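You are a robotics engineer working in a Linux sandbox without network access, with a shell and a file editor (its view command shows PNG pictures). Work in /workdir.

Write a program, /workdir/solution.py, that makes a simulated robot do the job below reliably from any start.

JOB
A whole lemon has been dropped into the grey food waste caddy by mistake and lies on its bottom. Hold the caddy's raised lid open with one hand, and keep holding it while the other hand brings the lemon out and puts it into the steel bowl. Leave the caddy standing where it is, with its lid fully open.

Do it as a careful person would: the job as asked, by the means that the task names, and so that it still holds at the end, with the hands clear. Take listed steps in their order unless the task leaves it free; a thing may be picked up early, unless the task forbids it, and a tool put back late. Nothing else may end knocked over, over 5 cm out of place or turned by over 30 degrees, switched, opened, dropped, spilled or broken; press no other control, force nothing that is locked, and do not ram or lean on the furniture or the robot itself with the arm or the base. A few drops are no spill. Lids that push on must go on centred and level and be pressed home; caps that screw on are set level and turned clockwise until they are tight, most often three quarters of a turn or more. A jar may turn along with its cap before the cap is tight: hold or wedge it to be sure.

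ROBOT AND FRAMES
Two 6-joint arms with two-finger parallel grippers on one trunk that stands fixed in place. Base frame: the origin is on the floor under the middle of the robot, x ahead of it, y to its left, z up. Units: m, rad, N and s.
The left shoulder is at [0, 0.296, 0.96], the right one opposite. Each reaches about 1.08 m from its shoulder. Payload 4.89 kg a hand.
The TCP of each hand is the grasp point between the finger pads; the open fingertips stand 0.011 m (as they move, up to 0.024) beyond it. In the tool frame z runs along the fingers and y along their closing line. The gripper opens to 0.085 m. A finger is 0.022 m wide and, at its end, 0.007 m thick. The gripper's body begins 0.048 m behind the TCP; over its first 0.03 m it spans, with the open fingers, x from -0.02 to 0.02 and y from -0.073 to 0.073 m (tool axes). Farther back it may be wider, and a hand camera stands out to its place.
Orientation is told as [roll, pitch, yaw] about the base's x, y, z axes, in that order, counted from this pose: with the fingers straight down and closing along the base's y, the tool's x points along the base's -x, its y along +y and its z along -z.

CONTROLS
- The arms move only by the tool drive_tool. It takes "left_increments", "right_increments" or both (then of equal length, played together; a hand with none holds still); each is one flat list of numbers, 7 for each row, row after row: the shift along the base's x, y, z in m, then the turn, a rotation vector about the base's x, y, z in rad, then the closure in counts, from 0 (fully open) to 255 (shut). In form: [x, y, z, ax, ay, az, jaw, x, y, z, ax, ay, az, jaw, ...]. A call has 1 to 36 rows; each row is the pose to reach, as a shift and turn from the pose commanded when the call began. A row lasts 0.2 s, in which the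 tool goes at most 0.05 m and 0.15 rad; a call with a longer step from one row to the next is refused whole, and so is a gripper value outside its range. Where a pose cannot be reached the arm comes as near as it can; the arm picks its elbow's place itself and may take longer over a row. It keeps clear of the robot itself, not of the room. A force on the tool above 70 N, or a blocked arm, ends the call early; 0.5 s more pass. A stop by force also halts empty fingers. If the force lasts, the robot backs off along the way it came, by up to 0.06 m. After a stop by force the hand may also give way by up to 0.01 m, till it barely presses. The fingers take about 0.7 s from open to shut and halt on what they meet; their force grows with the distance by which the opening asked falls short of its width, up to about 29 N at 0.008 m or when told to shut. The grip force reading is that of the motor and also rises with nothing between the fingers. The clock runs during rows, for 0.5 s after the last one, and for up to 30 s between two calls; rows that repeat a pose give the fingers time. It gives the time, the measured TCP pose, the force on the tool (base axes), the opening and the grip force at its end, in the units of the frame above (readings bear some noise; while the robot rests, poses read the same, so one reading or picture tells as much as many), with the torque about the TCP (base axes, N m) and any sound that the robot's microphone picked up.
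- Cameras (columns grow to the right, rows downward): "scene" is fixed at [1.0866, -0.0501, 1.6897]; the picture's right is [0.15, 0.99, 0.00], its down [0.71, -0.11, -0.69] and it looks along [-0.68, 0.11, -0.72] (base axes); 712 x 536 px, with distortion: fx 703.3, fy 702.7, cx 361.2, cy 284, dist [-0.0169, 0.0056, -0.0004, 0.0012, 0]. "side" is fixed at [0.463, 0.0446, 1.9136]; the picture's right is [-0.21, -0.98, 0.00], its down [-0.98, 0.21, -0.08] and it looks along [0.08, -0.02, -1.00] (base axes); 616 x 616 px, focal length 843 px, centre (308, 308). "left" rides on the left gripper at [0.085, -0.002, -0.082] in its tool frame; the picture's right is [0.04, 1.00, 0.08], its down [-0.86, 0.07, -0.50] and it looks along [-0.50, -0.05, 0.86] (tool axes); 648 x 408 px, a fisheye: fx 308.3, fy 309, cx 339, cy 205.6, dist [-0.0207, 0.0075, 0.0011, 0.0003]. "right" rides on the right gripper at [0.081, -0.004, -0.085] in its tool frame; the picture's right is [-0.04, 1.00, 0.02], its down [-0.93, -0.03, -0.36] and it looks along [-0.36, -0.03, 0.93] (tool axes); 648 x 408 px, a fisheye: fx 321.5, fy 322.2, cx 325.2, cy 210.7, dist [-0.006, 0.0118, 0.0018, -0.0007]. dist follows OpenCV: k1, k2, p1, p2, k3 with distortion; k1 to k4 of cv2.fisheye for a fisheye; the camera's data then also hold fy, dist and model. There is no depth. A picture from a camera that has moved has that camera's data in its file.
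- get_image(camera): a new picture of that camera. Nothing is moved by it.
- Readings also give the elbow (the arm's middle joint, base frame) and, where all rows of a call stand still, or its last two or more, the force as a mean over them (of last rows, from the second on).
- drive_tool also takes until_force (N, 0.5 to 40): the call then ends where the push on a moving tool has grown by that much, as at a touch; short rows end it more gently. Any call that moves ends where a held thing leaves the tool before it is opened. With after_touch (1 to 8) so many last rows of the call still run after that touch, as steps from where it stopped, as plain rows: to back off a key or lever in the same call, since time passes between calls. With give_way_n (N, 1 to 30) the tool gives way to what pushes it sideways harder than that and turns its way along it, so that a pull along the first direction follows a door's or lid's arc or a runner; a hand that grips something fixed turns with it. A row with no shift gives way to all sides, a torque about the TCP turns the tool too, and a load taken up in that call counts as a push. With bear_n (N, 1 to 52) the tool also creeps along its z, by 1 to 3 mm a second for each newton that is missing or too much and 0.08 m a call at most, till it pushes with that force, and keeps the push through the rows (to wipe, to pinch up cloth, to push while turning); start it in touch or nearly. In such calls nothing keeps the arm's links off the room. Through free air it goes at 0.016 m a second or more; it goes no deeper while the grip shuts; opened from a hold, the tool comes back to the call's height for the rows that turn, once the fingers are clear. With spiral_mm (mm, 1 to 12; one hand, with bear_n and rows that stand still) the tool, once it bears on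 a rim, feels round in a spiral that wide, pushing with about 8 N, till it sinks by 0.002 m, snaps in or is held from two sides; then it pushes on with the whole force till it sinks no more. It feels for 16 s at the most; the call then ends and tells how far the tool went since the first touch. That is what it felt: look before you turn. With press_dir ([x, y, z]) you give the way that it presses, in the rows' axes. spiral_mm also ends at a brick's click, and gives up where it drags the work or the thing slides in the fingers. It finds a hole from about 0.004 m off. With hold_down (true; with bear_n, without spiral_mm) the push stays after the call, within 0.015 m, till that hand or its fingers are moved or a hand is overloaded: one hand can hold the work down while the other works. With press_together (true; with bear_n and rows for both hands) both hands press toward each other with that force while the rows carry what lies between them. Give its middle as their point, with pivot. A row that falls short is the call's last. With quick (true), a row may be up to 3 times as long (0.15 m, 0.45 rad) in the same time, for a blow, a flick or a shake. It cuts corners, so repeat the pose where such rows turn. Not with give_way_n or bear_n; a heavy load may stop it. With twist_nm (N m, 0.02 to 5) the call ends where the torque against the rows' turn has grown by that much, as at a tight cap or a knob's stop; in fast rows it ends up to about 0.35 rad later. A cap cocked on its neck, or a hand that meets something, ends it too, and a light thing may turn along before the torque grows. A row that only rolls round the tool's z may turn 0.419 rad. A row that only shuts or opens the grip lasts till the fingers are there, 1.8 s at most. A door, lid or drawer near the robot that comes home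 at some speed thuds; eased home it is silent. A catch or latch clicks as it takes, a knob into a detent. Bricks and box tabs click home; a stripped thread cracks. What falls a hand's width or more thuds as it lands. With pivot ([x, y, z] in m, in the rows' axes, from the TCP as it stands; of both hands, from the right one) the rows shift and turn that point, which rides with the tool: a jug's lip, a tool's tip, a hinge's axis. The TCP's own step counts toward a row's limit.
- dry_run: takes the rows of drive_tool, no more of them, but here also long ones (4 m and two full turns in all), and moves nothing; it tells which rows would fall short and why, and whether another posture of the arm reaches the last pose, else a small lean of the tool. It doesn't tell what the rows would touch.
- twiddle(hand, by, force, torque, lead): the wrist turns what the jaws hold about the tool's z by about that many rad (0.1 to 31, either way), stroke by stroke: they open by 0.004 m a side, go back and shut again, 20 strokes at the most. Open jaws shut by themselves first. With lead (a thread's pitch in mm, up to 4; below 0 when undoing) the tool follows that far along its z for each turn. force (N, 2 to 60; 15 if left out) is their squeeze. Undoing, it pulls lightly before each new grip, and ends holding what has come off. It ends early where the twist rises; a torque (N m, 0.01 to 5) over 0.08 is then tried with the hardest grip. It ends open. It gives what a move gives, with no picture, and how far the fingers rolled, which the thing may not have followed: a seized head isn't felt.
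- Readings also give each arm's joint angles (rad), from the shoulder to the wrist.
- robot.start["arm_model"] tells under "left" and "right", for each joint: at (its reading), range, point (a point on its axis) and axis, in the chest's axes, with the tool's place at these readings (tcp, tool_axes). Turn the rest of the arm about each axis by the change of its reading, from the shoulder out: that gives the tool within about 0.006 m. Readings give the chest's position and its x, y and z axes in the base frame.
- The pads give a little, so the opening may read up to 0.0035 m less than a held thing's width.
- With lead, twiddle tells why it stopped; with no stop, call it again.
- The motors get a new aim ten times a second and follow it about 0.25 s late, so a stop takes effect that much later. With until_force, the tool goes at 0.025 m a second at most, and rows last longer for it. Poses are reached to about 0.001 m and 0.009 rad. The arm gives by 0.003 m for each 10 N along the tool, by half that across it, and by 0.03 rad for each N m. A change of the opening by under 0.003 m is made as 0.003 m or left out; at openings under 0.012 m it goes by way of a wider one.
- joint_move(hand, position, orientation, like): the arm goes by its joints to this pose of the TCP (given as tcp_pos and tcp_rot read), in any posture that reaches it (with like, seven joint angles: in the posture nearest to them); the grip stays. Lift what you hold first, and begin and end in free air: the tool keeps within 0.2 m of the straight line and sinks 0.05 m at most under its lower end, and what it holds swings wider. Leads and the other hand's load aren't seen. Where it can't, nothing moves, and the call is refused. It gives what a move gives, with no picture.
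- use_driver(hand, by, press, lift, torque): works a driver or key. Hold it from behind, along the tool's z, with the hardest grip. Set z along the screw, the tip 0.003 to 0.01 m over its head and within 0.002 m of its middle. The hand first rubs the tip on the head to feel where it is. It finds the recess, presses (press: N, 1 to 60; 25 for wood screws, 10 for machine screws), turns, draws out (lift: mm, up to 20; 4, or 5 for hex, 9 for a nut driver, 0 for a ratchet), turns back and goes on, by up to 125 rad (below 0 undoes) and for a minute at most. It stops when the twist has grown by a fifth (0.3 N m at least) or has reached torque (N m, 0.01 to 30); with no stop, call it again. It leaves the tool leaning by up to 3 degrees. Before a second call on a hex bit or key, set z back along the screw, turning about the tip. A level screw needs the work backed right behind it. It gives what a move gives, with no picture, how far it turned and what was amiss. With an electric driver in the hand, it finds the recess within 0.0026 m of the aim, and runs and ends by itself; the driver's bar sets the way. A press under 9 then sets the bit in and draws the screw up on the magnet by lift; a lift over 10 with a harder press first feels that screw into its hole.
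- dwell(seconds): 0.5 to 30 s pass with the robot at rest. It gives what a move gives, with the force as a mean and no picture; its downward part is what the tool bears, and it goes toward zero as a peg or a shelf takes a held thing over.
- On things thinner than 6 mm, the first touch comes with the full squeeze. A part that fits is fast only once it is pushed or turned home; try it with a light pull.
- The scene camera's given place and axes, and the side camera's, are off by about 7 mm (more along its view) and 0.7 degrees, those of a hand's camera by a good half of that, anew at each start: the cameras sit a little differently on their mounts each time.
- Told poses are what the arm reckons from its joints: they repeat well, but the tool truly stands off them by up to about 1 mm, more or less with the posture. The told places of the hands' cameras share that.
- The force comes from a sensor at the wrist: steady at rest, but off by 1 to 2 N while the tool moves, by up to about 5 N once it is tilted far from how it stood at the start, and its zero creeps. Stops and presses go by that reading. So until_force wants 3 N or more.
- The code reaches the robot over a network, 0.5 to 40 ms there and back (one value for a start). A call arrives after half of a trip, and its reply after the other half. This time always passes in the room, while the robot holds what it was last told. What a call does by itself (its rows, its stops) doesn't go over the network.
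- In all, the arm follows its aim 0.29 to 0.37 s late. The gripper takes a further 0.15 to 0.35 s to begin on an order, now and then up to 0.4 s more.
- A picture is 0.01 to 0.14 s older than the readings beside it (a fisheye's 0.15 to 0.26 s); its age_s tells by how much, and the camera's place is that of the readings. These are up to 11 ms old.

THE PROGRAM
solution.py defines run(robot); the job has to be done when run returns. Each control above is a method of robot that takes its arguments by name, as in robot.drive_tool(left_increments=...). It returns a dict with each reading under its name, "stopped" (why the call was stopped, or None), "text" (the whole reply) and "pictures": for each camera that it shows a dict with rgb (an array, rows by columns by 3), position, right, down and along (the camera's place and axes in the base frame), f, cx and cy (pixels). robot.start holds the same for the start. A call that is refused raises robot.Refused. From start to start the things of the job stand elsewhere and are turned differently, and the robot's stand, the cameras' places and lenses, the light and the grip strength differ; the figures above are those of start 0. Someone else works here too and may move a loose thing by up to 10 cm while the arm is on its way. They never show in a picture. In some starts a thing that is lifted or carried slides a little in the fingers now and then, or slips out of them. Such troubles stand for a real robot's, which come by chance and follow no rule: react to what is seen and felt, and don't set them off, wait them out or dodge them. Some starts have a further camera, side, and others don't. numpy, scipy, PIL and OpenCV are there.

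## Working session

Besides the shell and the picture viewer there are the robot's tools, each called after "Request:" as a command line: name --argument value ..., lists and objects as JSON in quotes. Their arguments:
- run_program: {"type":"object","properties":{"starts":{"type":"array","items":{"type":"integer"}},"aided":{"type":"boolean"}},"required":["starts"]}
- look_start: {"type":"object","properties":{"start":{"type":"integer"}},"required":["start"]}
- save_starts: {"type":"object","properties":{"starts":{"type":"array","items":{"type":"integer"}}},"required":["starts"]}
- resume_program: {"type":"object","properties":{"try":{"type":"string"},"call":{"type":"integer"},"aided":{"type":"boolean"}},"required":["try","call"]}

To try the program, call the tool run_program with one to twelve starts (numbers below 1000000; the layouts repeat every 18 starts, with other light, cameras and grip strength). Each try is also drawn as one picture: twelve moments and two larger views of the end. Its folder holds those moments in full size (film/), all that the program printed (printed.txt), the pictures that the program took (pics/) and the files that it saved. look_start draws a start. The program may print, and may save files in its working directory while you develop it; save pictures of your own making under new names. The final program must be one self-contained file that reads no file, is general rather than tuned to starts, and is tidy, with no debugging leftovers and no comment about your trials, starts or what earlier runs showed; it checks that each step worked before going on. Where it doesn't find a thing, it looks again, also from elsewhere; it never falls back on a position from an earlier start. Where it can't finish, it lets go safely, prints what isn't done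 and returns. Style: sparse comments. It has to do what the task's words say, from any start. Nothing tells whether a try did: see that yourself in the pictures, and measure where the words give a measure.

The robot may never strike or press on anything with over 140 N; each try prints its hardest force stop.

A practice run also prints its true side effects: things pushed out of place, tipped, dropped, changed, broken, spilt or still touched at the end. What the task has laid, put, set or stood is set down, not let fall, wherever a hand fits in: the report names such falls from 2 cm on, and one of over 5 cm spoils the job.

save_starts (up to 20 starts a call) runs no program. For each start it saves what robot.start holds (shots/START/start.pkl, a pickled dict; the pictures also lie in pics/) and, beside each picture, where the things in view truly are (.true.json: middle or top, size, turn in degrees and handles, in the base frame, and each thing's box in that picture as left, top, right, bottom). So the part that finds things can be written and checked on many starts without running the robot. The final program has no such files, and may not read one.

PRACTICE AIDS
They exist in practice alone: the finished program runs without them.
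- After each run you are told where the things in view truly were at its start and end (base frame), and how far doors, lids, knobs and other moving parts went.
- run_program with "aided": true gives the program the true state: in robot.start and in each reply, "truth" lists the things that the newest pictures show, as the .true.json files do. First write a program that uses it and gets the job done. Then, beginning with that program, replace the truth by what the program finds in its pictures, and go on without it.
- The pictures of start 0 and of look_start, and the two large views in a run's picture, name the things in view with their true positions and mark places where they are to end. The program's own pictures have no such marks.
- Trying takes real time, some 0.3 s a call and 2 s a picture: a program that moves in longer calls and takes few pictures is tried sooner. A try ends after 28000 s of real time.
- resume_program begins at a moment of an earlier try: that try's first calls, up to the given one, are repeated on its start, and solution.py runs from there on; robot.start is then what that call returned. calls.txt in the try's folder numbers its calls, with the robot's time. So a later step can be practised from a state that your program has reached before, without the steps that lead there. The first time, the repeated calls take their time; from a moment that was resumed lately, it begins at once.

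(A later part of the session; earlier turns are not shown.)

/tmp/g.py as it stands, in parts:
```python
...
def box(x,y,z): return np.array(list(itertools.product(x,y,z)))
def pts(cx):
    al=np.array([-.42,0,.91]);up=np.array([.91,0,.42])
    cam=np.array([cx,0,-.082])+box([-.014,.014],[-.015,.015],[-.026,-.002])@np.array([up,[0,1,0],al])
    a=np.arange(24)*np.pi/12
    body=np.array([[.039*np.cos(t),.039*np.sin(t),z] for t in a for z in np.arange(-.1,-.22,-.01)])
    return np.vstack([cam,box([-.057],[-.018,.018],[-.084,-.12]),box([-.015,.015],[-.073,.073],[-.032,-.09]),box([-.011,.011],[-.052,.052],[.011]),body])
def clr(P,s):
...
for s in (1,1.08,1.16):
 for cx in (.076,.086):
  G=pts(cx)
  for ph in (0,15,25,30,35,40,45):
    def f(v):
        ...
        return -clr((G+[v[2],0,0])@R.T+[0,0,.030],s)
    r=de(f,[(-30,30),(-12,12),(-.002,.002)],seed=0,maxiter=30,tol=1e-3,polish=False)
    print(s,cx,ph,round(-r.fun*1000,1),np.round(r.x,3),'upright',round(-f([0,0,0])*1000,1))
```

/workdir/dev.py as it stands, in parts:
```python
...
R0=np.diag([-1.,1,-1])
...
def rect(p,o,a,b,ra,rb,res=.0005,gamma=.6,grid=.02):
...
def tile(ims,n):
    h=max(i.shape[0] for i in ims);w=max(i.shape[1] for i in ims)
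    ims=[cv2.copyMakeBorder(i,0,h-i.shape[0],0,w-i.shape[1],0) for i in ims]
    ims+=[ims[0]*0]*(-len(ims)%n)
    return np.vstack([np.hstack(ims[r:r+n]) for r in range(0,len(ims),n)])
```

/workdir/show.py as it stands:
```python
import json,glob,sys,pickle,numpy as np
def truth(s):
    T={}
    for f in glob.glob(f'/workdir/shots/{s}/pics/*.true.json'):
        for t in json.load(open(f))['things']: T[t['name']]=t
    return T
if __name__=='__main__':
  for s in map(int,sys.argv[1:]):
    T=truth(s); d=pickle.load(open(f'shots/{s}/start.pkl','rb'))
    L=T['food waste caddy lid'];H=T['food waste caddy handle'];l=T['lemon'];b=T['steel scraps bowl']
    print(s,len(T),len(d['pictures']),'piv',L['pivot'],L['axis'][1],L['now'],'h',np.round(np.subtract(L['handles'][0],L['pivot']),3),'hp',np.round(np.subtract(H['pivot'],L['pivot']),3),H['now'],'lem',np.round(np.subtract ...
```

Request:
run_program --starts '[6,7,12,8]' --aided true

```text
start 6: the program ran to its end; ended at 47 s after 26 calls; force stops 0; side effects: none; picture: runs/004_start6/film.png
truly, at the start (base frame, m): food waste caddy lid middle [0.636, -0.087, 1.103], turned to 108.0 degrees (shut 0.0, open 108.0); lemon middle [0.625, -0.211, 0.87], turned -95.0 degrees; steel scraps bowl middle [0.585, 0.098, 0.873], turned -168.0 degrees; food waste caddy handle middle [0.633, -0.122, 0.983], turned to -94.0 degrees (shut -94.0, open 94.0)
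truly, at the end (base frame, m): food waste caddy lid middle [0.636, -0.087, 1.103], turned to 108.0 degrees (shut 0.0, open 108.0); lemon middle [0.625, -0.211, 0.87], turned -95.0 degrees; steel scraps bowl middle [0.585, 0.098, 0.873], turned -168.0 degrees; food waste caddy handle middle [0.633, -0.122, 0.983], turned to -94.0 degrees (shut -94.0, open 94.0); food waste caddy middle [0.625, -0.211, 0.927], turned -5.0 degrees; ice lolly mould middle [0.804, -0.21, 0.886], turned -95.0 degrees; ice lolly mould middle [0.809, -0.15, 0.886], turned -95.0 degrees; ice lolly mould middle [0.813, -0.091, 0.886], turned -95.0 degrees; ice lolly mould middle [0.85, -0.214, 0.886], turned -95.0 degrees; lolly mould stand middle [0.832, -0.152, 0.861], turned -95.0 degrees; ice lolly mould middle [0.854, -0.154, 0.886], turned -95.0 degrees; lolly stick middle [0.813, -0.297, 0.842], turned -95.0 degrees; lolly stick middle [0.813, -0.311, 0.842], turned -95.0 degrees; lolly stick middle [0.808, -0.326, 0.842], turned -96.0 degrees; small dish middle [0.809, -0.333, 0.842], turned -95.0 degrees; ice lolly mould middle [0.859, -0.094, 0.886], turned -95.0 degrees
truly, parts that move: food waste caddy lid turns from 0 (shut) to 108 (open) degrees: 108 at the start, 108 to 108 on the way, 108 at the end; food waste caddy handle turns from -94 (shut) to 94 (open) degrees: -94 at the start, -94 to -94 on the way, -94 at the end

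start 7: the program ran to its end; ended at 47 s after 26 calls; force stops 0; side effects: none; picture: runs/004_start7/film.png
truly, at the start (base frame, m): food waste caddy lid middle [0.647, 0.009, 1.14], turned to 108.0 degrees (shut 0.0, open 108.0); lemon middle [0.649, -0.13, 0.875], turned -89.0 degrees; steel scraps bowl middle [0.574, 0.372, 0.878], turned -11.0 degrees; food waste caddy handle middle [0.647, -0.03, 1.006], turned to -94.0 degrees (shut -94.0, open 94.0)
truly, at the end (base frame, m): food waste caddy lid middle [0.647, 0.009, 1.14], turned to 108.0 degrees (shut 0.0, open 108.0); lemon middle [0.649, -0.13, 0.875], turned -89.0 degrees; steel scraps bowl middle [0.574, 0.372, 0.878], turned -11.0 degrees; food waste caddy handle middle [0.647, -0.03, 1.006], turned to -94.0 degrees (shut -94.0, open 94.0); food waste caddy middle [0.649, -0.13, 0.943], turned 1.0 degrees; ice lolly mould middle [0.836, -0.113, 0.89], turned -89.0 degrees; ice lolly mould middle [0.835, -0.053, 0.89], turned -89.0 degrees; ice lolly mould middle [0.834, 0.007, 0.89], turned -89.0 degrees; ice lolly mould middle [0.882, -0.112, 0.89], turned -89.0 degrees; ice lolly mould middle [0.881, -0.052, 0.89], turned -89.0 degrees; lolly mould stand middle [0.858, -0.052, 0.865], turned -89.0 degrees; lolly stick middle [0.845, -0.195, 0.846], turned -89.0 degrees; lolly stick middle [0.847, -0.21, 0.846], turned -89.0 degrees; lolly stick middle [0.844, -0.225, 0.846], turned -90.0 degrees; small dish middle [0.845, -0.232, 0.847], turned -89.0 degrees; lolly stick middle [0.845, -0.24, 0.846], turned -88.0 degrees
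truly, parts that move: food waste caddy lid turns from 0 (shut) to 108 (open) degrees: 108 at the start, 108 to 108 on the way, 108 at the end; food waste caddy handle turns from -94 (shut) to 94 (open) degrees: -94 at the start, -94 to -94 on the way, -94 at the end

start 12: the program ran to its end; ended at 46 s after 26 calls; force stops 0; side effects: none; picture: runs/004_start12/film.png
truly, at the start (base frame, m): food waste caddy lid middle [0.616, -0.127, 1.134], turned to 108.0 degrees (shut 0.0, open 108.0); lemon middle [0.603, -0.259, 0.882], turned -95.0 degrees; steel scraps bowl middle [0.574, 0.144, 0.885], turned 58.0 degrees; food waste caddy handle middle [0.612, -0.164, 1.006], turned to -94.0 degrees (shut -94.0, open 94.0); food waste caddy middle [0.603, -0.259, 0.945], turned -5.0 degrees
truly, at the end (base frame, m): food waste caddy lid middle [0.616, -0.127, 1.134], turned to 108.0 degrees (shut 0.0, open 108.0); lemon middle [0.603, -0.259, 0.882], turned -95.0 degrees; steel scraps bowl middle [0.574, 0.144, 0.885], turned 58.0 degrees; food waste caddy handle middle [0.612, -0.164, 1.006], turned to -94.0 degrees (shut -94.0, open 94.0); food waste caddy middle [0.603, -0.259, 0.945], turned -5.0 degrees; ice lolly mould middle [0.791, -0.261, 0.898], turned -95.0 degrees; ice lolly mould middle [0.796, -0.201, 0.898], turned -95.0 degrees; ice lolly mould middle [0.802, -0.142, 0.898], turned -95.0 degrees; ice lolly mould middle [0.837, -0.265, 0.898], turned -95.0 degrees; ice lolly mould middle [0.842, -0.205, 0.898], turned -95.0 degrees; lolly mould stand middle [0.819, -0.203, 0.873], turned -95.0 degrees; lolly stick middle [0.791, -0.344, 0.853], turned -95.0 degrees; lolly stick middle [0.792, -0.359, 0.853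], turned -95.0 degrees; lolly stick middle [0.787, -0.374, 0.853], turned -96.0 degrees; small dish middle [0.788, -0.381, 0.854], turned -95.0 degrees; lolly stick middle [0.787, -0.389, 0.853], turned -94.0 degrees
truly, parts that move: food waste caddy lid turns from 0 (shut) to 108 (open) degrees: 108 at the start, 108 to 108 on the way, 108 at the end; food waste caddy handle turns from -94 (shut) to 94 (open) degrees: -94 at the start, -94 to -94 on the way, -94 at the end

start 8: the program ran to its end; ended at 45 s after 26 calls; force stops 0; side effects: none; picture: runs/004_start8/film.png
truly, at the start (base frame, m): food waste caddy lid middle [0.618, -0.029, 1.104], turned to 108.0 degrees (shut 0.0, open 108.0); lemon middle [0.622, -0.15, 0.876], turned -88.0 degrees; steel scraps bowl middle [0.537, 0.156, 0.88], turned -78.0 degrees; food waste caddy handle middle [0.619, -0.063, 0.987], turned to -94.0 degrees (shut -94.0, open 94.0); food waste caddy middle [0.622, -0.15, 0.931], turned 2.0 degrees
truly, at the end (base frame, m): food waste caddy lid middle [0.618, -0.029, 1.104], turned to 108.0 degrees (shut 0.0, open 108.0); lemon middle [0.622, -0.15, 0.876], turned -88.0 degrees; steel scraps bowl middle [0.537, 0.156, 0.88], turned -78.0 degrees; food waste caddy handle middle [0.619, -0.063, 0.987], turned to -94.0 degrees (shut -94.0, open 94.0); food waste caddy middle [0.622, -0.15, 0.931], turned 2.0 degrees; ice lolly mould middle [0.846, -0.129, 0.892], turned -86.0 degrees; ice lolly mould middle [0.842, -0.069, 0.892], turned -86.0 degrees; lolly stick middle [0.819, -0.212, 0.848], turned -88.0 degrees; lolly stick middle [0.821, -0.227, 0.848], turned -88.0 degrees; lolly stick middle [0.819, -0.241, 0.848],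 turned -89.0 degrees; small dish middle [0.82, -0.249, 0.848], turned -88.0 degrees; ice lolly mould middle [0.837, -0.009, 0.892], turned -86.0 degrees; lolly stick middle [0.82, -0.256, 0.848], turned -87.0 degrees; lolly stick middle [0.823, -0.271, 0.848], turned -89.0 degrees; ice lolly mould middle [0.892, -0.125, 0.892], turned -86.0 degrees; lolly stick middle [0.82, -0.286, 0.848], turned -87.0 degrees
truly, parts that move: food waste caddy lid turns from 0 (shut) to 108 (open) degrees: 108 at the start, 108 to 108 on the way, 108 at the end; food waste caddy handle turns from -94 (shut) to 94 (open) degrees: -94 at the start, -94 to -94 on the way, -94 at the end
```

```bash
cd /workdir; python3 - <<'E'
from dev import *
ims=[]
for k in range(3):
  for s in (6,7,12,8):
    sh,st=pickle.load(open(f'runs/004_start{s}/shots.pkl','rb'))
    R=Ro.from_euler('xyz',st['right_tcp_rot']).as_matrix()@R0;p=st['pictures']['right']
    cp=R.T@(p['position']-st['right_tcp_pos']);al=R.T@p['along']
    if k==0: print(s,cp.round(4),al.round(2))
    o=np.array(sh[k][2]['right_tcp_pos'])+[0,[0.012,.085,.05][k],0]
    a=rect(sh[k][1],o,[-1,0,0],[0,0,-1],(-.07,.115) if k==0 else (-.09,.095),(-.17,-.06),res=.0004,gamma=.45,grid=.01 if k==0 else .02)
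    if k==0: cv2.circle(a,(int((cp[0]+.07)/.0004),int((cp[2]+.17)/.0004)),3,(0,255,0),-1)
    ims.append(a)
cv2.imwrite('/tmp/a.jpg',tile(ims,4))
E
```

```text
6 [ 0.0839  0.0051 -0.0844] [-0.46  0.04  0.89]
7 [ 0.0747  0.0015 -0.0815] [-0.45 -0.01  0.89]
12 [ 0.0848 -0.0057 -0.0841] [-0.43 -0.    0.9 ]
8 [ 0.0776 -0.0013 -0.0805] [-0.5   0.06  0.86]
```

View /tmp/a.jpg

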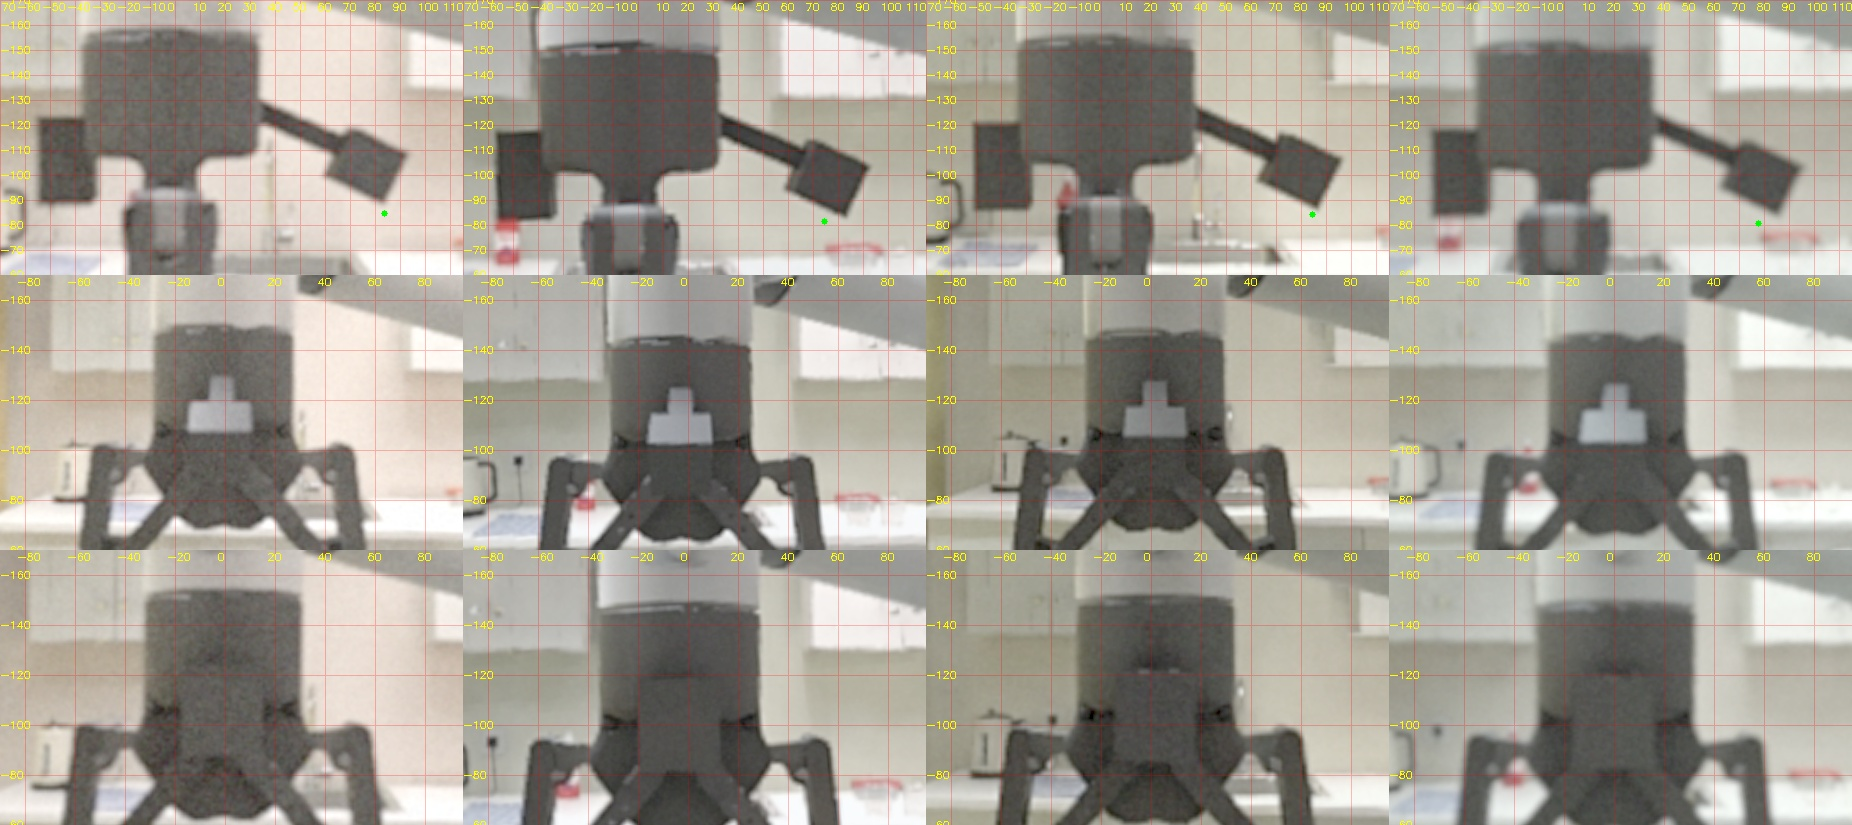

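```bash
cd /workdir; python3 - <<'E'
import re
s=open('/tmp/g.py').read()
s=re.sub(r"    cam=np.array.*\n","    cam=np.array([[x,y,z] for x,z in((.085,-.084),(.0945,-.104)) for y in(-.013,.013)])\n",s)
s=s.replace("box([-.057],[-.018,.018],[-.084,-.12])","box([-.0535],[-.017,.017],[-.084,-.119])").replace("(.076,.086)","(0,)").replace("(0,15,25,30,35,40,45)","(0,15,30,40,45,50,55,60,70,90)").replace(".039*",".038*").replace("maxiter=30,tol=1e-3","maxiter=60,tol=1e-4")
open('/tmp/g.py','w').write(s)
E
python3 /tmp/g.py; python3 - <<'E'
from show import *
from dev import *
for s in range(18):
    T=truth(s)
    if 'food waste caddy' in T:
        c=T['food waste caddy'];print(s,c['size'],np.round(np.array(c['size'])/c['size'][2]*.19,4),c['foot_top_z'],T['lemon']['foot_top_z'],T['food waste caddy lid']['pivot'][2])
s=7
sh,st=pickle.load(open(f'runs/004_start{s}/shots.pkl','rb'))
T={t['name']:t for x in sh for t in x[3] or []}
c=T['food waste caddy'];print(c,T['steel scraps bowl']);y=np.radians(.8);ex=[np.cos(y),np.sin(y),0];ey=np.array([-np.sin(y),np.cos(y),0])
b=T['steel scraps bowl']
ims=[rect(sh[6][1],[*c['centre'][:2],c['foot_top_z'][1]],ey,ex,(-.125,.125),(-.125,.125)),
rect(sh[5][1],[*b['centre'][:2],b['foot_top_z'][1]],ey,ex,(-.125,.125),(-.125,.125)),
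rect(sh[10][1],T['lemon']['centre'],ey,ex,(-.05,.05),(-.05,.05),res=.0002,grid=.01)]
cv2.imwrite('/tmp/a.jpg',np.vstack([tile(ims,3),tile([cv2.resize(sh[k][1]['rgb'][...,::-1],(500,315)) for k in (3,4,8,9,10,11)],3)]))
E
```

```text
1 0 0 1.5 [1.1162e+01 2.0000e-03 2.0000e-03] upright -19.6
1 0 15 0.1 [1.1141e+01 9.2200e-01 2.0000e-03] upright -19.7
1 0 30 3.9 [1.0692e+01 2.1200e-01 2.0000e-03] upright -13.4
1 0 40 6.7 [1.1284e+01 3.0270e+00 2.0000e-03] upright -5.8
1 0 45 6.6 [1.1463e+01 5.3230e+00 2.0000e-03] upright -1.1
1 0 50 4.8 [ 1.0897e+01  9.2420e+00 -1.0000e-03] upright 3.3
1 0 55 2.0 [ 1.2126e+01  9.8360e+00 -2.0000e-03] upright 1.4
1 0 60 -0.5 [ 1.346e+01  8.972e+00 -2.000e-03] upright -1.3
1 0 70 -3.8 [ 1.5782e+01  6.6920e+00 -2.0000e-03] upright -6.2
1 0 90 -3.2 [ 1.198 -0.    -0.002] upright -7.5
1.08 0 0 6.8 [ 1.1162e+01 -3.0000e-03  2.0000e-03] upright -14.4
1.08 0 15 5.4 [1.1115e+01 8.2600e-01 2.0000e-03] upright -14.5
1.08 0 30 9.1 [1.08e+01 4.06e-01 2.00e-03] upright -8.2
1.08 0 40 11.9 [1.1703e+01 3.5140e+00 2.0000e-03] upright -0.6
1.08 0 45 11.9 [1.193e+01 5.774e+00 2.000e-03] upright 4.1
1.08 0 50 10.0 [ 1.1437e+01  9.6410e+00 -1.0000e-03] upright 9.3
1.08 0 55 7.2 [ 1.2578e+01  1.0138e+01 -2.0000e-03] upright 6.7
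1.08 0 60 4.8 [ 1.3943e+01  9.2420e+00 -2.0000e-03] upright 4.4
1.08 0 70 1.4 [ 1.6284e+01  6.8850e+00 -2.0000e-03] upright 0.0
1.08 0 90 2.1 [ 0.686 -0.    -0.002] upright -1.2
1.16 0 0 12.0 [ 1.1161e+01 -1.0000e-02  2.0000e-03] upright -9.1
1.16 0 15 10.6 [1.112e+01 8.460e-01 2.000e-03] upright -9.3
1.16 0 30 14.4 [1.079e+01 3.880e-01 2.000e-03] upright -3.0
1.16 0 40 17.2 [1.2119e+01 3.9980e+00 2.0000e-03] upright 4.6
1.16 0 45 17.1 [1.2408e+01 6.2350e+00 2.0000e-03] upright 9.4
1.16 0 50 15.3 [ 1.1975e+01  1.0042e+01 -1.0000e-03] upright 14.7
1.16 0 55 12.5 [ 1.290e+01  1.035e+01 -2.000e-03] upright 11.9
1.16 0 60 10.0 [ 1.436e+01  9.471e+00 -2.000e-03] upright 9.6
1.16 0 70 6.7 [1.8715e+01 5.3710e+00 2.0000e-03] upright 6.2
1.16 0 90 7.3 [ 0.183 -0.    -0.002] upright 5.0
1 [0.209, 0.183, 0.182] [0.2182 0.191  0.19  ] [0.849, 1.031] [0.853, 0.91] 1.032
3 [0.232, 0.204, 0.202] [0.2182 0.1919 0.19  ] [0.846, 1.048] [0.85, 0.907] 1.049
8 [0.201, 0.177, 0.175] [0.2182 0.1922 0.19  ] [0.844, 1.019] [0.848, 0.904] 1.02
9 [0.234, 0.206, 0.203] [0.219  0.1928 0.19  ] [0.839, 1.042] [0.843, 0.9] 1.044
12 [0.22, 0.194, 0.192] [0.2177 0.192  0.19  ] [0.85, 1.041] [0.854, 0.91] 1.043
13 [0.231, 0.203, 0.201] [0.2184 0.1919 0.19  ] [0.831, 1.032] [0.835, 0.892] 1.033
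14 [0.225, 0.198, 0.196] [0.2181 0.1919 0.19  ] [0.838, 1.034] [0.842, 0.899] 1.036
15 [0.21, 0.185, 0.183] [0.218  0.1921 0.19  ] [0.836, 1.019] [0.84, 0.897] 1.021
16 [0.21, 0.185, 0.183] [0.218  0.1921 0.19  ] [0.848, 1.031] [0.852, 0.909] 1.032
{'name': 'food waste caddy', 'centre': [0.649, -0.13, 0.943], 'size': [0.231, 0.203, 0.201], 'yaw': 1.0, 'tilt': 0, 'foot_top_z': [0.842, 1.043]} {'name': 'steel scraps bowl', 'centre': [0.574, 0.372, 0.878], 'size': [0.178, 0.174, 0.072], 'yaw': -11.0, 'tilt': 0, 'foot_top_z': [0.842, 0.914]}
```

View /tmp/a.jpg

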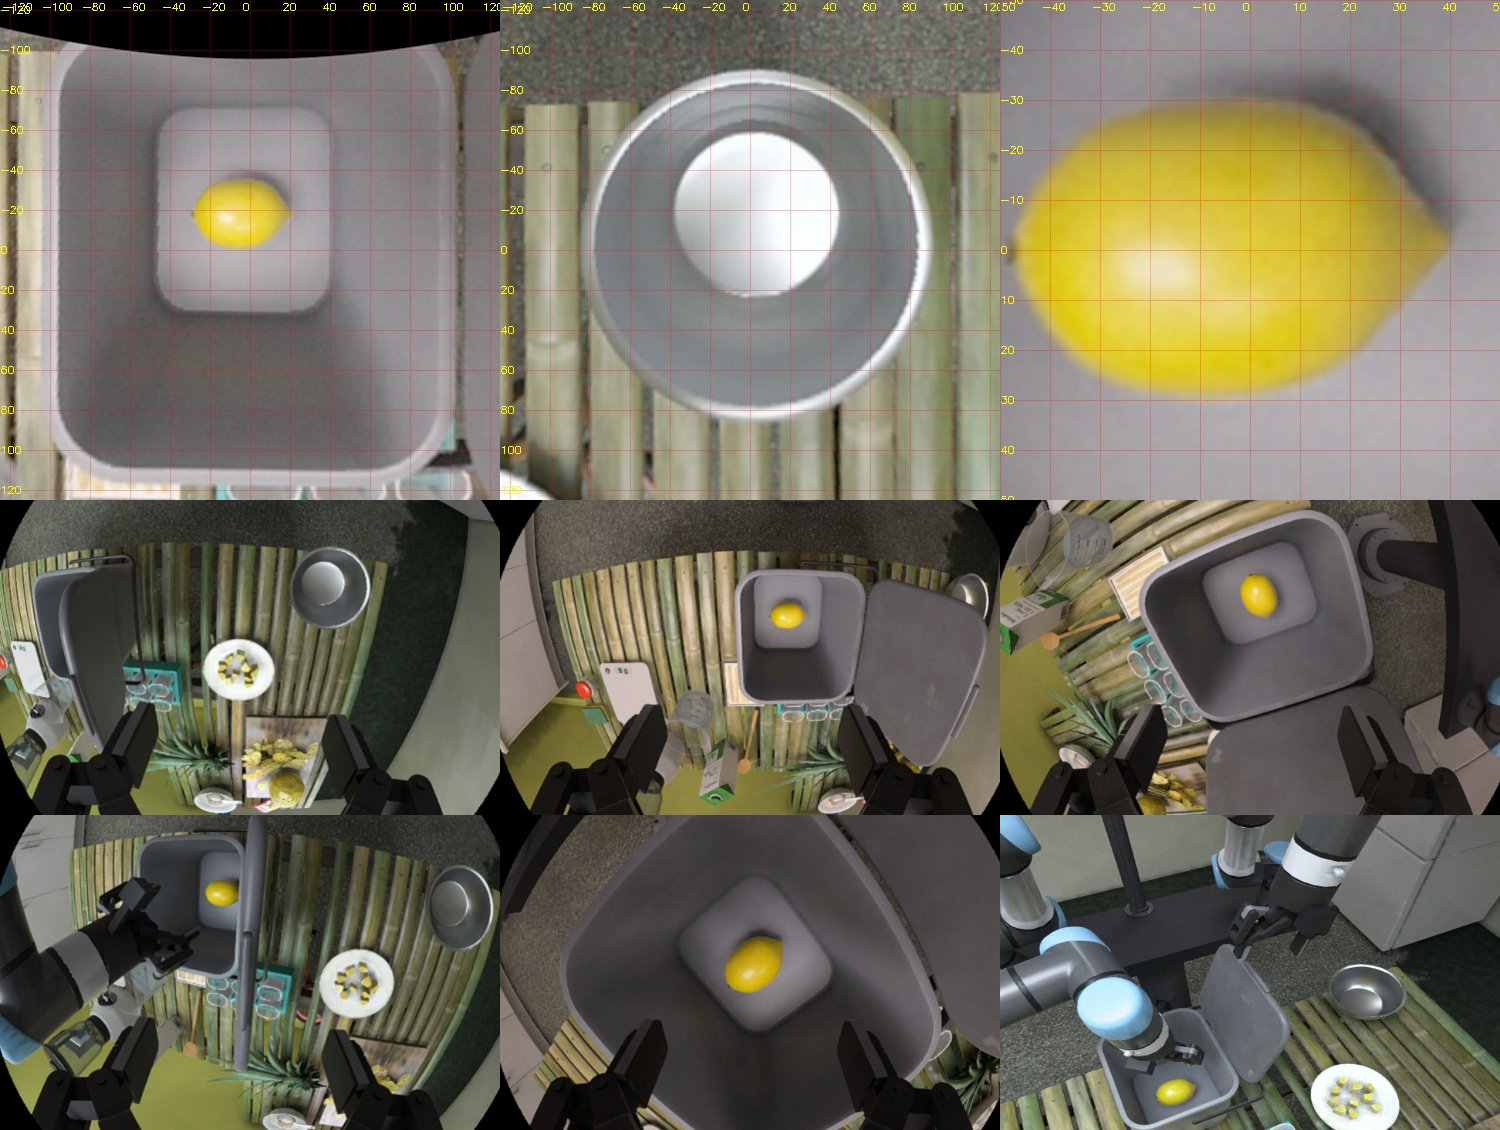

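```bash
mkdir -p /workdir/src; cd /workdir; cat > src/a_head.py <<'E'
"""Hold the caddy's lid with one hand while the other moves the lemon into the steel bowl."""
import itertools

import cv2
import numpy as np
from scipy.ndimage import map_coordinates
from scipy.spatial.transform import Rotation

HANDS = ("left", "right")
X, Y, Z = np.eye(3)
FINGERS_DOWN = np.diag([-1.0, 1.0, -1.0])
FULL_OPENING = 0.085

# Shapes at scale 1. A rounded rectangle is (half width, half depth, corner radius).
CADDY_HEIGHT = 0.19
CADDY_FLOOR = 0.004
CADDY_LIP = np.array([0.109, 0.096, 0.042])
CADDY_MOUTH = np.array([0.1025, 0.0895, 0.0355])
CADDY_BOTTOM = np.array([0.087, 0.074, 0.024])
CADDY_HINGE = np.array([0.0, 0.096, 0.191])
LID_SHAPE = np.array([0.106, 0.093, 0.039])
LID_MIDDLE = np.array([0.0, 0.096, -0.005])
LID_EDGE = np.array([0.003, 0.005])
LID_OPEN = np.radians(108)
BOWL_PROFILE = np.array([[0.0, 0.002], [0.051, 0.002], [0.073, 0.03], [0.085, 0.0695]])
BOWL_EDGE = np.array([0.003, 0.002])
LEMON_RADII = np.array([0.039, 0.029, 0.029])


class Failure(Exception):
    """A step that could not be done."""


# ---------------------------------------------------------------- geometry

def norm(v):
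    return np.sqrt(dot(v, v))


def dot(a, b):
    return np.einsum("...i,...i->...", a, b)


def unit(v):
    return v / (norm(v)[..., None] + 1e-12)


def turn(rotvec):
    return Rotation.from_rotvec(rotvec).as_matrix()


def turn_between(start, end):
    return Rotation.from_matrix(end @ np.swapaxes(start, -1, -2)).as_rotvec()


def grid(*axes):
    return np.array(list(itertools.product(*axes)), float)


def circle(count):
    angle = np.arange(count) * 2 * np.pi / count
    return np.column_stack([np.cos(angle), np.sin(angle), np.zeros(count)])


def rectangle_basis(per_side=12, per_corner=6):
    """Outline of a rounded rectangle as shares of its corners' centres, and its normals."""
    side = (np.arange(per_side) + 0.5) / per_side * 2 - 1
    arc = (np.arange(per_corner) + 0.5) / per_corner * np.pi / 2
    shares = grid([1], [*side, *np.ones(per_corner)], [0])
    normals = turn(np.outer([*np.zeros(per_side), *arc], Z)) @ X
    quarters = turn(np.outer(np.arange(4) * np.pi / 2, Z))
    return [np.vstack([part @ q.T for q in quarters]) for part in (shares, normals)]


RECTANGLE_SHARES, RECTANGLE_NORMALS = rectangle_basis()


def rectangle(shape):
    a, b, r = shape
    return RECTANGLE_SHARES * [a - r, b - r, 0] + r * RECTANGLE_NORMALS


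def rectangle_distance(points, shape):
    """Signed distance in x and y from a rounded rectangle, negative inside."""
    a, b, r = shape
    u, v = np.abs(points[..., 0]) - a + r, np.abs(points[..., 1]) - b + r
    return np.hypot(np.maximum(u, 0), np.maximum(v, 0)) + np.minimum(np.maximum(u, v), 0) - r


# A caddy is [x, y, z of its foot, yaw, scale, lid angle], with the hinge on its +y side.
# A bowl is [x, y, z of its foot, scale]; a lemon is [x, y, z of its middle, yaw, scale].

def lid_frame(caddy):
    """Middle and axes of the lid: x along the hinge, y away from it, z toward the caddy."""
    body = turn(caddy[3] * Z)
    axes = body @ turn((np.pi - caddy[5]) * X)
    return caddy[:3] + caddy[4] * (body @ CADDY_HINGE + axes @ LID_MIDDLE), axes


def crossing(eye, points, origin, axes):
    """Where sight lines cross a plane, in its axes, and whether they do before the points."""
    near, far = (eye - origin) @ axes, (points - origin) @ axes
    share = near[2] / (near[2] - far[:, 2] + 1e-12)
    return near + share[:, None] * (far - near), (share > 0) & (share < 1)


def behind_lid(caddy, eye, points):
    at, between = crossing(eye, points, *lid_frame(caddy))
    return between & (rectangle_distance(at, LID_SHAPE * caddy[4]) < 0.008)


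def silhouette(points, outward, up, edge, eye):
    """Outline of a flat thing's rounded edge, with radii edge along outward and up."""
    across = unit(np.cross(np.cross(up, outward), points - eye))
    across *= np.sign(dot(across, outward))[:, None]
    a, b = edge[0] * dot(across, outward)[:, None], edge[1] * dot(across, up)[:, None]
    return points + (edge[0] * a * outward + edge[1] * b * up) / np.hypot(a, b), across


def curve(points, across, tangent, rise=0, visible=True):
    """Edge points; rise is the sign of the brightness step across them, 0 if unknown."""
    count = len(points)
    return points, across, tangent, np.full(count, rise), np.ones(count, bool) & visible


def joined(*curves):
    return [np.concatenate(column) for column in zip(*curves)]


def tub_outline(caddy, eye):
    axes, scale = turn(caddy[3] * Z), caddy[4]
    top = caddy[:3] + scale * CADDY_HEIGHT * Z
    out = RECTANGLE_NORMALS @ axes.T
    tangent = np.cross(Z, out)
    lip, mouth, bottom = (rectangle(scale * s) @ axes.T
                          for s in (CADDY_LIP, CADDY_MOUTH, CADDY_BOTTOM))
    bottom += caddy[:3] + CADDY_FLOOR * Z
    seen = rectangle_distance(crossing(eye, bottom, top, axes)[0], scale * CADDY_MOUTH) < -0.004
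    return joined(curve(top + lip, out, tangent), curve(top + mouth, out, tangent, 1),
                  curve(bottom, out, tangent, -1, seen))


def lid_outline(caddy, eye):
    middle, axes = lid_frame(caddy)
    out = RECTANGLE_NORMALS @ axes.T
    flat = rectangle(caddy[4] * LID_SHAPE)
    points, across = silhouette(middle + flat @ axes.T, out, axes[:, 2], caddy[4] * LID_EDGE, eye)
    return curve(points, across, np.cross(axes[:, 2], out), 0, RECTANGLE_NORMALS[:, 1] > -0.8)


def bowl_outline(bowl, eye):
    (flat, floor), (radius, height) = bowl[3] * BOWL_PROFILE[[1, -1]]
    out = circle(48)
    tangent = np.cross(Z, out)
    top = bowl[:3] + height * Z
    rim, bottom = top + radius * out, bowl[:3] + floor * Z + flat * out
    seen = norm(crossing(eye, bottom, top, np.eye(3))[0]) < radius - 0.007
    return joined(curve(*silhouette(rim, out, Z, BOWL_EDGE, eye), tangent),
                  curve(*silhouette(rim, -out, Z, BOWL_EDGE, eye), tangent),
                  curve(bottom, out, tangent, -1, seen))


def lemon_outline(lemon, eye):
    shape = turn(lemon[3] * Z) * LEMON_RADII * lemon[4]
    inverse = np.linalg.inv(shape)
    to_eye = inverse @ (eye - lemon[:3])
    square = max(to_eye @ to_eye, 1.01)
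    first = unit(np.cross(to_eye, X))
    out = circle(40) @ [first, unit(np.cross(to_eye, first)), to_eye]
    ball = to_eye / square + np.sqrt(1 - 1 / square) * out
    tangent = unit(np.cross(to_eye, out) @ shape.T)
    return curve(lemon[:3] + ball @ shape.T, unit(ball @ inverse), tangent, -1)


PARTS = {"tub": ("caddy", tub_outline), "lid": ("caddy", lid_outline),
         "bowl": ("bowl", bowl_outline), "lemon": ("lemon", lemon_outline)}


def tub_distance(caddy, points, solid=False):
    """Distance from the caddy's wall or, if solid, from all that it encloses as well."""
    local = (points - caddy[:3]) @ turn(caddy[3] * Z) / caddy[4]
    share = np.clip(local[..., 2] / CADDY_HEIGHT, 0, 1)
    inner = rectangle_distance(local, [b + share * (m - b)
                                       for b, m in zip(CADDY_BOTTOM, CADDY_MOUTH)])
    outer = inner - (CADDY_LIP[0] - CADDY_MOUTH[0])
    side = outer if solid else np.maximum(-inner, outer)
    return caddy[4] * prism_distance(side, local[..., 2] - CADDY_HEIGHT)


def prism_distance(side, end):
    return (np.hypot(np.maximum(side, 0), np.maximum(end, 0))
            + np.minimum(np.maximum(side, end), 0))


E
cat > src/b_vision.py <<'E'
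# ---------------------------------------------------------------- vision

def sample(image, pixels):
    return map_coordinates(image, [pixels[..., 1], pixels[..., 0]], order=1)


def gradient(image):
    return [cv2.Sobel(image, cv2.CV_32F, *order, scale=0.125) for order in ((1, 0), (0, 1))]


class View:
    """One picture, its camera and the robot's spheres that may hide things in it."""

    def __init__(self, camera, picture, spheres):
        self.camera, self.spheres = camera, spheres
        self.origin = np.array(picture["position"], float)
        self.axes = np.array([picture[k] for k in ("right", "down", "along")], float)
        self.focal = np.array([picture["f"], picture.get("fy", picture["f"])], float)
        self.centre = np.array([picture["cx"], picture["cy"]], float) - PIXEL_ORIGIN
        self.dist = np.array(picture.get("dist", np.zeros(5)), float)
        self.fisheye = picture.get("model") == "fisheye"
        rgb = cv2.GaussianBlur(np.asarray(picture["rgb"], np.float32), (0, 0), 0.8)
        red, green, blue = cv2.split(rgb)
        self.size = np.array(red.shape[::-1])
        self.light = np.sqrt((0.3 * red + 0.59 * green + 0.11 * blue + 20) / 128)
        self.yellow = (np.minimum(red, 0.3 * red + 0.7 * green) - blue) / (rgb.max(axis=2) + 25)
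        self.slopes = {"light": gradient(self.light), "yellow": gradient(self.yellow)}

    def eye(self, error):
        return self.origin + error[:3] @ self.axes

    def project(self, points, error):
        local = (points - self.eye(error)) @ (turn(error[3:6]) @ self.axes).T
        flat, depth, k = local[..., :2], local[..., 2], self.dist
        if self.fisheye:
            angle = np.arctan2(norm(flat), depth)
            flat = unit(flat) * (angle * np.polyval([*k[3::-1], 1], angle ** 2))[..., None]
        else:
            flat = np.clip(flat / np.maximum(depth, 1e-3)[..., None], -1.5, 1.5)
            r2, skew = dot(flat, flat)[..., None], k[[3, 2]]
            gain = np.polyval([k[4], k[1], k[0], 1], r2) + 2 * (flat @ skew)[..., None]
            flat = flat * gain + r2 * skew
        return flat * self.focal * (1 + error[6]) + self.centre

    def rays(self, pixels, error):
        flat = ((pixels - self.centre) / self.focal / (1 + error[6])).reshape(-1, 1, 2)
        lens = cv2.fisheye if self.fisheye else cv2
        flat = lens.undistortPoints(flat, np.eye(3), self.dist)[:, 0]
        return unit(np.column_stack([flat, np.ones(len(flat))])) @ turn(error[3:6]) @ self.axes

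    def edge_strength(self, part, pixels, normals, rise):
        """The slope across an expected edge, and a score from 0 to 1 for its being there."""
        slope = np.stack([sample(s, pixels)
                          for s in self.slopes["yellow" if part == "lemon" else "light"]], -1)
        across = dot(slope, normals)
        across = np.where(rise == 0, np.abs(across), np.maximum(rise * across, 0))
        return across, across ** 2 / (dot(slope, slope) + (0.03 if part == "lemon" else 0.012) ** 2)

    def unhidden(self, eye, points):
        centres, radii = self.spheres[:, :3] - eye, self.spheres[:, 3]
        along = unit(points - eye) @ centres.T
        hit = (dot(centres, centres) - along ** 2 < radii ** 2) & (along > radii + 0.02)
        return ~(hit & (along < norm(points - eye)[:, None])).any(axis=1)

    def yellow_blobs(self, error):
        """Oval yellow patches as (direction, distance if a lemon, quality)."""
        blobs = []
        for level in np.arange(0.2, 0.75, 0.075):
            mask = cv2.morphologyEx((self.yellow > level).astype(np.uint8), cv2.MORPH_OPEN,
                                    np.ones((3, 3), np.uint8))
            for contour in cv2.findContours(mask, cv2.RETR_LIST, cv2.CHAIN_APPROX_NONE)[0]:
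                area = cv2.contourArea(contour)
                if area < 150 or area < 0.88 * cv2.contourArea(cv2.convexHull(contour)):
                    continue
                pixels = contour[:, 0].astype(float)
                middle = pixels.mean(axis=0)
                inside, outside = (sample(self.yellow, middle + k * (pixels - middle))
                                   for k in (0.7, 1.3))
                rays = self.rays(pixels, error)
                length, width = np.sqrt(2 * np.linalg.eigvalsh(np.cov(rays.T))[:0:-1])
                if length < 2.5 * width:
                    blobs.append((unit(rays.mean(axis=0)), LEMON_RADII[1] / width,
                                  np.median(inside - outside)))
        distinct = []
        for blob in sorted(blobs, key=lambda b: -b[2]):
            if blob[2] > 0.12 and all(norm(blob[0] - b[0]) * blob[1] > 0.02 for b in distinct):
                distinct.append(blob)
        return distinct[:12]


class Scene:
    """The things' places and the cameras' mounting errors, fitted to edges in pictures."""

    SPREAD = {"caddy": [0.05, 0.05, 0.03, 0.3, 0.1, 0.1], "bowl": [0.05, 0.05, 0.01, 0.04],
              "lemon": [0.05, 0.05, 0.03, 1.0, 0.05]}
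    MOUNT_SPREAD = np.array([0.007, 0.007, 0.012, 0.012, 0.012, 0.012, FOCAL_SPREAD])

    def __init__(self, cameras):
        self.state = {camera: np.zeros(7) for camera in cameras}

    def __getitem__(self, name):
        return self.state[name]

    def expected(self, view, part):
        """Indices, pixels, normals and brightness steps of a part's edge points in a view."""
        thing, outline = PARTS[part]
        error = self[view.camera]
        eye = view.eye(error)
        points, across, tangent, rise, visible = outline(self[thing], eye)
        pixels = view.project(points, error)
        normals = unit(view.project(points + 1e-4 * tangent, error) - pixels) @ [[0, 1], [-1, 0]]
        normals *= np.sign(dot(normals, view.project(points + 1e-4 * across, error) - pixels))[:, None]
        visible = visible & view.unhidden(eye, points)
        visible &= ((pixels > 4) & (pixels < view.size - 5)).all(axis=1)
        if part != "lid":
            visible &= ~behind_lid(self["caddy"], eye, points)
        if thing != "caddy":
            sight = points + np.linspace(0.01, 0.6, 60)[:, None, None] * (eye - points)
            visible &= tub_distance(self["caddy"], sight).min(axis=0) > 0.002
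        index = np.flatnonzero(visible)
        return index, pixels[index], normals[index], rise[index]

    def support(self, views, part):
        """Mean edge score of a part where it is thought to be, 0 if it is out of sight."""
        scores = []
        for view in views:
            _, pixels, normals, rise = self.expected(view, part)
            near = pixels + np.array([-1, 0, 1])[:, None, None] * normals
            scores.extend(view.edge_strength(part, near, normals, rise)[1].max(axis=0))
        return np.mean(scores) if len(scores) >= 12 else 0.0

    def measure(self, view, part, slack):
        """Matches the outline as a whole within slack metres, then each point to its edge."""
        index, pixels, normals, rise = self.expected(view, part)
        if len(index) < 12:
            return None
        if slack:
            distance = norm(self[PARTS[part][0]][:3] - view.origin)
            reach = min(int(slack * view.focal[0] / distance) + 1, 16)
            shifts = grid(*[np.arange(-reach, reach + 1)] * 2)[:, None]
            spokes = pixels - pixels.mean(axis=0)
            trials = np.concatenate([pixels + k * slack * spokes + shifts for k in range(-3, 4)])
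            strength, score = view.edge_strength(part, trials, normals, rise)
            pixels = trials[(score * np.minimum(strength, 0.05) ** 0.3).mean(axis=1).argmax()]
        steps = np.linspace(-3, 3, 13)
        strength, score = view.edge_strength(part, pixels + steps[:, None, None] * normals,
                                             normals, rise)
        peak = (strength * np.exp(-steps[:, None] ** 2 / 18)).argmax(axis=0).clip(2, 10)
        each = np.arange(len(index))
        low, top, high = (strength[peak + k, each] for k in (-2, 0, 2))
        offset = steps[peak] + (high - low) / (2 * np.maximum(2 * top - low - high, 1e-9))
        good = (top >= np.maximum(low, high)) & (score[peak, each] > 0.3)
        if good.sum() < max(10, 0.35 * len(index)):
            return None
        found = pixels + offset[:, None] * normals
        return view, part, index[good], found[good], normals[good], score[peak, each][good]

    def adjust(self, measurements, priors):
        """Robust Gauss-Newton steps; priors maps each name to fit to its (mean, spread)."""
        ends = np.cumsum([len(self[name]) for name in priors])
        columns = {name: np.arange(end - len(self[name]), end) for name, end in zip(priors, ends)}
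        mean, spread = (np.concatenate(c) for c in zip(*priors.values()))
        for tolerance in (8.0, 2.0, 1.0, 0.7):
            matrix = np.diag(spread ** -2.0)
            vector = matrix @ (mean - np.concatenate([self[name] for name in priors]))
            for measurement in measurements:
                names, miss, jacobian = self.linearised(measurement, priors)
                weight = 0.3 * measurement[-1] / (1 + (miss / tolerance) ** 2)
                used = np.concatenate([columns[name] for name in names])
                matrix[np.ix_(used, used)] += jacobian * weight @ jacobian.T
                vector[used] -= jacobian * weight @ miss
            step = np.linalg.solve(matrix, vector)
            for name in priors:
                self.state[name] = self[name] + step[columns[name]]

    def linearised(self, measurement, free):
        view, part, index, found, normals, _ = measurement
        thing, outline = PARTS[part]
        error = self[view.camera]
        eye = view.eye(error)

        def misses(points, error):
            return dot(view.project(points[index], error) - found, normals)

        def nudged(values):
            return values + 1e-6 * np.eye(len(values))

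        points = outline(self[thing], eye)[0]
        names, miss = [thing], misses(points, error)
        changed = [misses(outline(values, eye)[0], error) for values in nudged(self[thing])]
        if view.camera in free:
            names.append(view.camera)
            changed += [misses(points, values) for values in nudged(error)]
        return names, miss, (np.array(changed) - miss) / 1e-6

    def fit(self, views, parts, priors, slacks):
        for slack in slacks:
            measurements = [self.measure(view, part, slack) for view in views for part in parts]
            self.adjust([m for m in measurements if m], priors)

    def calibrate(self, views, parts, slacks=(0.016, 0.005, 0)):
        priors = {thing: (self[thing], np.array(self.SPREAD[thing]))
                  for thing in (PARTS[part][0] for part in parts)}
        for view in views:
            share = 0.55 if view.camera in HANDS else 1.0
            priors[view.camera] = (np.zeros(7), share * self.MOUNT_SPREAD)
        self.fit(views, parts, priors, slacks)

    def lemon_candidates(self, views):
        """Places where the views agree on a lemon-sized yellow oval, the likeliest first."""
        sights = [(k, view.eye(self[view.camera]), *blob) for k, view in enumerate(views)
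                  for blob in view.yellow_blobs(self[view.camera])]
        ranked = []
        for pair in itertools.combinations(sights, 2):
            if pair[0][0] == pair[1][0] or pair[0][2] @ pair[1][2] > 0.985:
                continue
            place = meeting_point(pair)
            agreeing = [s for s in sights if norm(np.cross(place - s[1], s[2])) < 0.03
                        and 0.55 < (place - s[1]) @ s[2] / s[3] < 1.25]
            if len({s[0] for s in agreeing}) > 1:
                ranked.append((sum(s[4] ** 2 for s in agreeing), meeting_point(agreeing)))
        places = []
        for _, place in sorted(ranked, key=lambda r: -r[0]):
            if all(norm(place - other) > 0.04 for other in places):
                places.append(place)
        return places

    def match_plane(self, views, middle, reach, outlines, slack):
        """Scores level outlines at places round middle: (places, a map for each outline)."""
        cell, half = 0.002, 70
        span = np.arange(-int(reach / cell) - half, int(reach / cell) + half + 1) * cell
        plane = middle + span[None, :, None] * X + span[:, None, None] * Y
        templates = np.zeros((len(outlines), 2 * half + 1, 2 * half + 1, 2), np.float32)
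        for template, (points, normals) in zip(templates, outlines):
            column, row = np.round(points[:, :2] / cell).astype(int).T + half
            template[row, column] = doubled_angle(*normals[:, :2].T, 0) / len(points)
        window = np.ones([2 * int(slack / cell) + 1] * 2, np.uint8)
        maps = 0
        for view in views:
            pixels = view.project(plane, self[view.camera])
            field = doubled_angle(*gradient(sample(view.light, pixels)), 0.012)
            field[((pixels < 4) | (pixels > view.size - 5)).any(axis=-1)] = 0
            field = cv2.GaussianBlur(field, (0, 0), 1.2)
            maps = maps + np.array([cv2.dilate(cv2.matchTemplate(field, t, cv2.TM_CCORR), window)
                                    for t in templates]).clip(0) ** 2
        return plane[half:-half, half:-half], maps

    def guess_caddy(self, views, lemon):
        """Searches for the rim round a lemon that lies on the bottom, then for the lid's side."""
        foot = lemon - (LEMON_RADII[2] + CADDY_FLOOR) * Z
        yaws = np.radians(np.arange(-90, 90, 4))
        guesses = []
        for scale in np.arange(0.85, 1.16, 0.03):
            rim = rectangle(scale * (CADDY_LIP + CADDY_MOUTH) / 2)
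            outlines = [(rim @ r.T, RECTANGLE_NORMALS @ r.T) for r in turn(np.outer(yaws, Z))]
            places, maps = self.match_plane(views, foot + scale * CADDY_HEIGHT * Z, 0.08,
                                            outlines, 0.006)
            k, row, column = np.unravel_index(maps.argmax(), maps.shape)
            guesses.append((maps.max(), [*places[row, column, :2], foot[2], yaws[k], scale, LID_OPEN]))
        best = np.array(max(guesses)[1])

        def lid_evidence(caddy):
            self.state["caddy"] = caddy
            measurements = [self.measure(view, "lid", 0.012) for view in views]
            return sum(m[-1].sum() for m in measurements if m)

        self.state["caddy"] = max((best, best + [0, 0, 0, np.pi, 0, 0]), key=lid_evidence)

    def bowl_candidates(self, views, foot_z, scale):
        radius, height = scale * BOWL_PROFILE[-1]
        places, (score,) = self.match_plane(views, np.array([0.6, 0.0, foot_z + height]), 0.6,
                                            [(radius * circle(96), circle(96))], 0.004)
        found = []
        for _ in range(4):
            place = places[np.unravel_index(score.argmax(), score.shape)]
            score[norm(places - place) < 0.05] = 0
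            found.append(np.array([*place[:2], foot_z, scale]))
        return found


def doubled_angle(x, y, noise):
    """Directions without their sign, faded where they are no longer than the noise."""
    return np.stack([x * x - y * y, 2 * x * y], -1) / (x * x + y * y + noise ** 2)[..., None]


def meeting_point(sights):
    across = [(np.eye(3) - np.outer(s[2], s[2])) / s[3] ** 2 for s in sights]
    return np.linalg.lstsq(sum(across), sum(a @ s[1] for a, s in zip(across, sights)), rcond=None)[0]


E
cat > /tmp/t1.py <<'E'
import sys,time,pickle;sys.path.insert(0,'/workdir')
PIXEL_ORIGIN=0.0;FOCAL_SPREAD=0.02
exec(open('/workdir/src/a_head.py').read());exec(open('/workdir/src/b_vision.py').read())
np.set_printoptions(precision=4,suppress=True,linewidth=170)
def sph(r):
    o=[]
    for h in HANDS:
        R=Rotation.from_euler('xyz',r[h+'_tcp_rot']).as_matrix()@FINGERS_DOWN
        g=np.vstack([grid([0],[-.049,.049],[0,-.012,-.024],[.016]),grid([0],[-.058,-.04,.04,.058],[-.04,-.06,-.08],[.022]),grid([0],[0],[-.08,-.12,-.16,-.2,-.24,-.28],[.04])])
        g[:,:3]=g[:,:3]@R.T+r[h+'_tcp_pos'];o.append(g)
    return np.vstack(o)
def draw(sc,v,parts,rgb,z=1):
    im=cv2.resize(rgb[...,::-1].copy(),None,fx=z,fy=z,interpolation=cv2.INTER_CUBIC)
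    for p in parts:
        for u in sc.expected(v,p)[1]: cv2.circle(im,tuple(np.round(((u+.5)*z-.5)*16).astype(int)),16,(0,0,255),-1,cv2.LINE_AA,4)
    return im
def load(s):
    sh,st=pickle.load(open(f'/workdir/runs/004_start{s}/shots.pkl','rb'))
    T={t['name']:t for x in sh for t in x[3] or []}
    sh=[(c,p,st,None) for c,p in st['pictures'].items()]+sh[3:]
    return [View(c,p,sph(r)) for c,p,r,_ in sh],T,sh
if __name__=='__main__':
  for s in (6,7,12,8):
    V,T,sh=load(s); sc=Scene({v.camera for v in V}); t=time.time()
    L=sc.lemon_candidates(V[:6]); print(s,L[0]-T['lemon']['centre'],len(L),time.time()-t)
    sc.guess_caddy(V[:6],L[0]); c=T['food waste caddy']
    tc=np.array([*c['centre'][:2],c['foot_top_z'][0],-np.arcsin(T['food waste caddy lid']['axis'][1]),c['size'][0]/.2182,LID_OPEN])
    print(sc['caddy']-tc,time.time()-t)
    sc.calibrate(V[:6],['tub','lid']);print(sc['caddy']-tc,time.time()-t)
    B=sc.bowl_candidates(V[:6],sc['caddy'][2],1); b=T['steel scraps bowl'];tb=np.array([*b['centre'][:2],b['foot_top_z'][0],1])
    for x in B[::-1]: sc.state['bowl']=x;print('  bowl',x-tb,sc.support(V[:6],'bowl'))
    sc.state['lemon']=np.array([*L[0],1.3,1])
    sc.calibrate(V,list(PARTS),(.008,.003,0));print(sc['caddy']-tc,sc['bowl']-tb,sc['lemon']-[*T['lemon']['centre'],np.radians(T['lemon']['yaw']+180),1],time.time()-t)
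    for c in ('left','right','scene','side'): print('   ',c,sc[c])
    for p in PARTS: print('   ',p,np.round([sc.support([v],p) for v in V],2))
    pickle.dump(sc.state,open(f'/tmp/state{s}.pkl','wb'))
E
python3 /tmp/t1.py
```

```text
6 [ 0.0007 -0.0033  0.0081] 3 0.08664608001708984Traceback (most recent call last):
  File "/tmp/t1.py", line 26, in <module>
    sc.guess_caddy(V[:6],L[0]); c=T['food waste caddy']
    ~~~~~~~~~~~~~~^^^^^^^^^^^^
  File "<string>", line 256, in guess_caddy
  File "<string>", line 236, in match_plane
IndexError: index 141 is out of bounds for axis 0 with size 141
```

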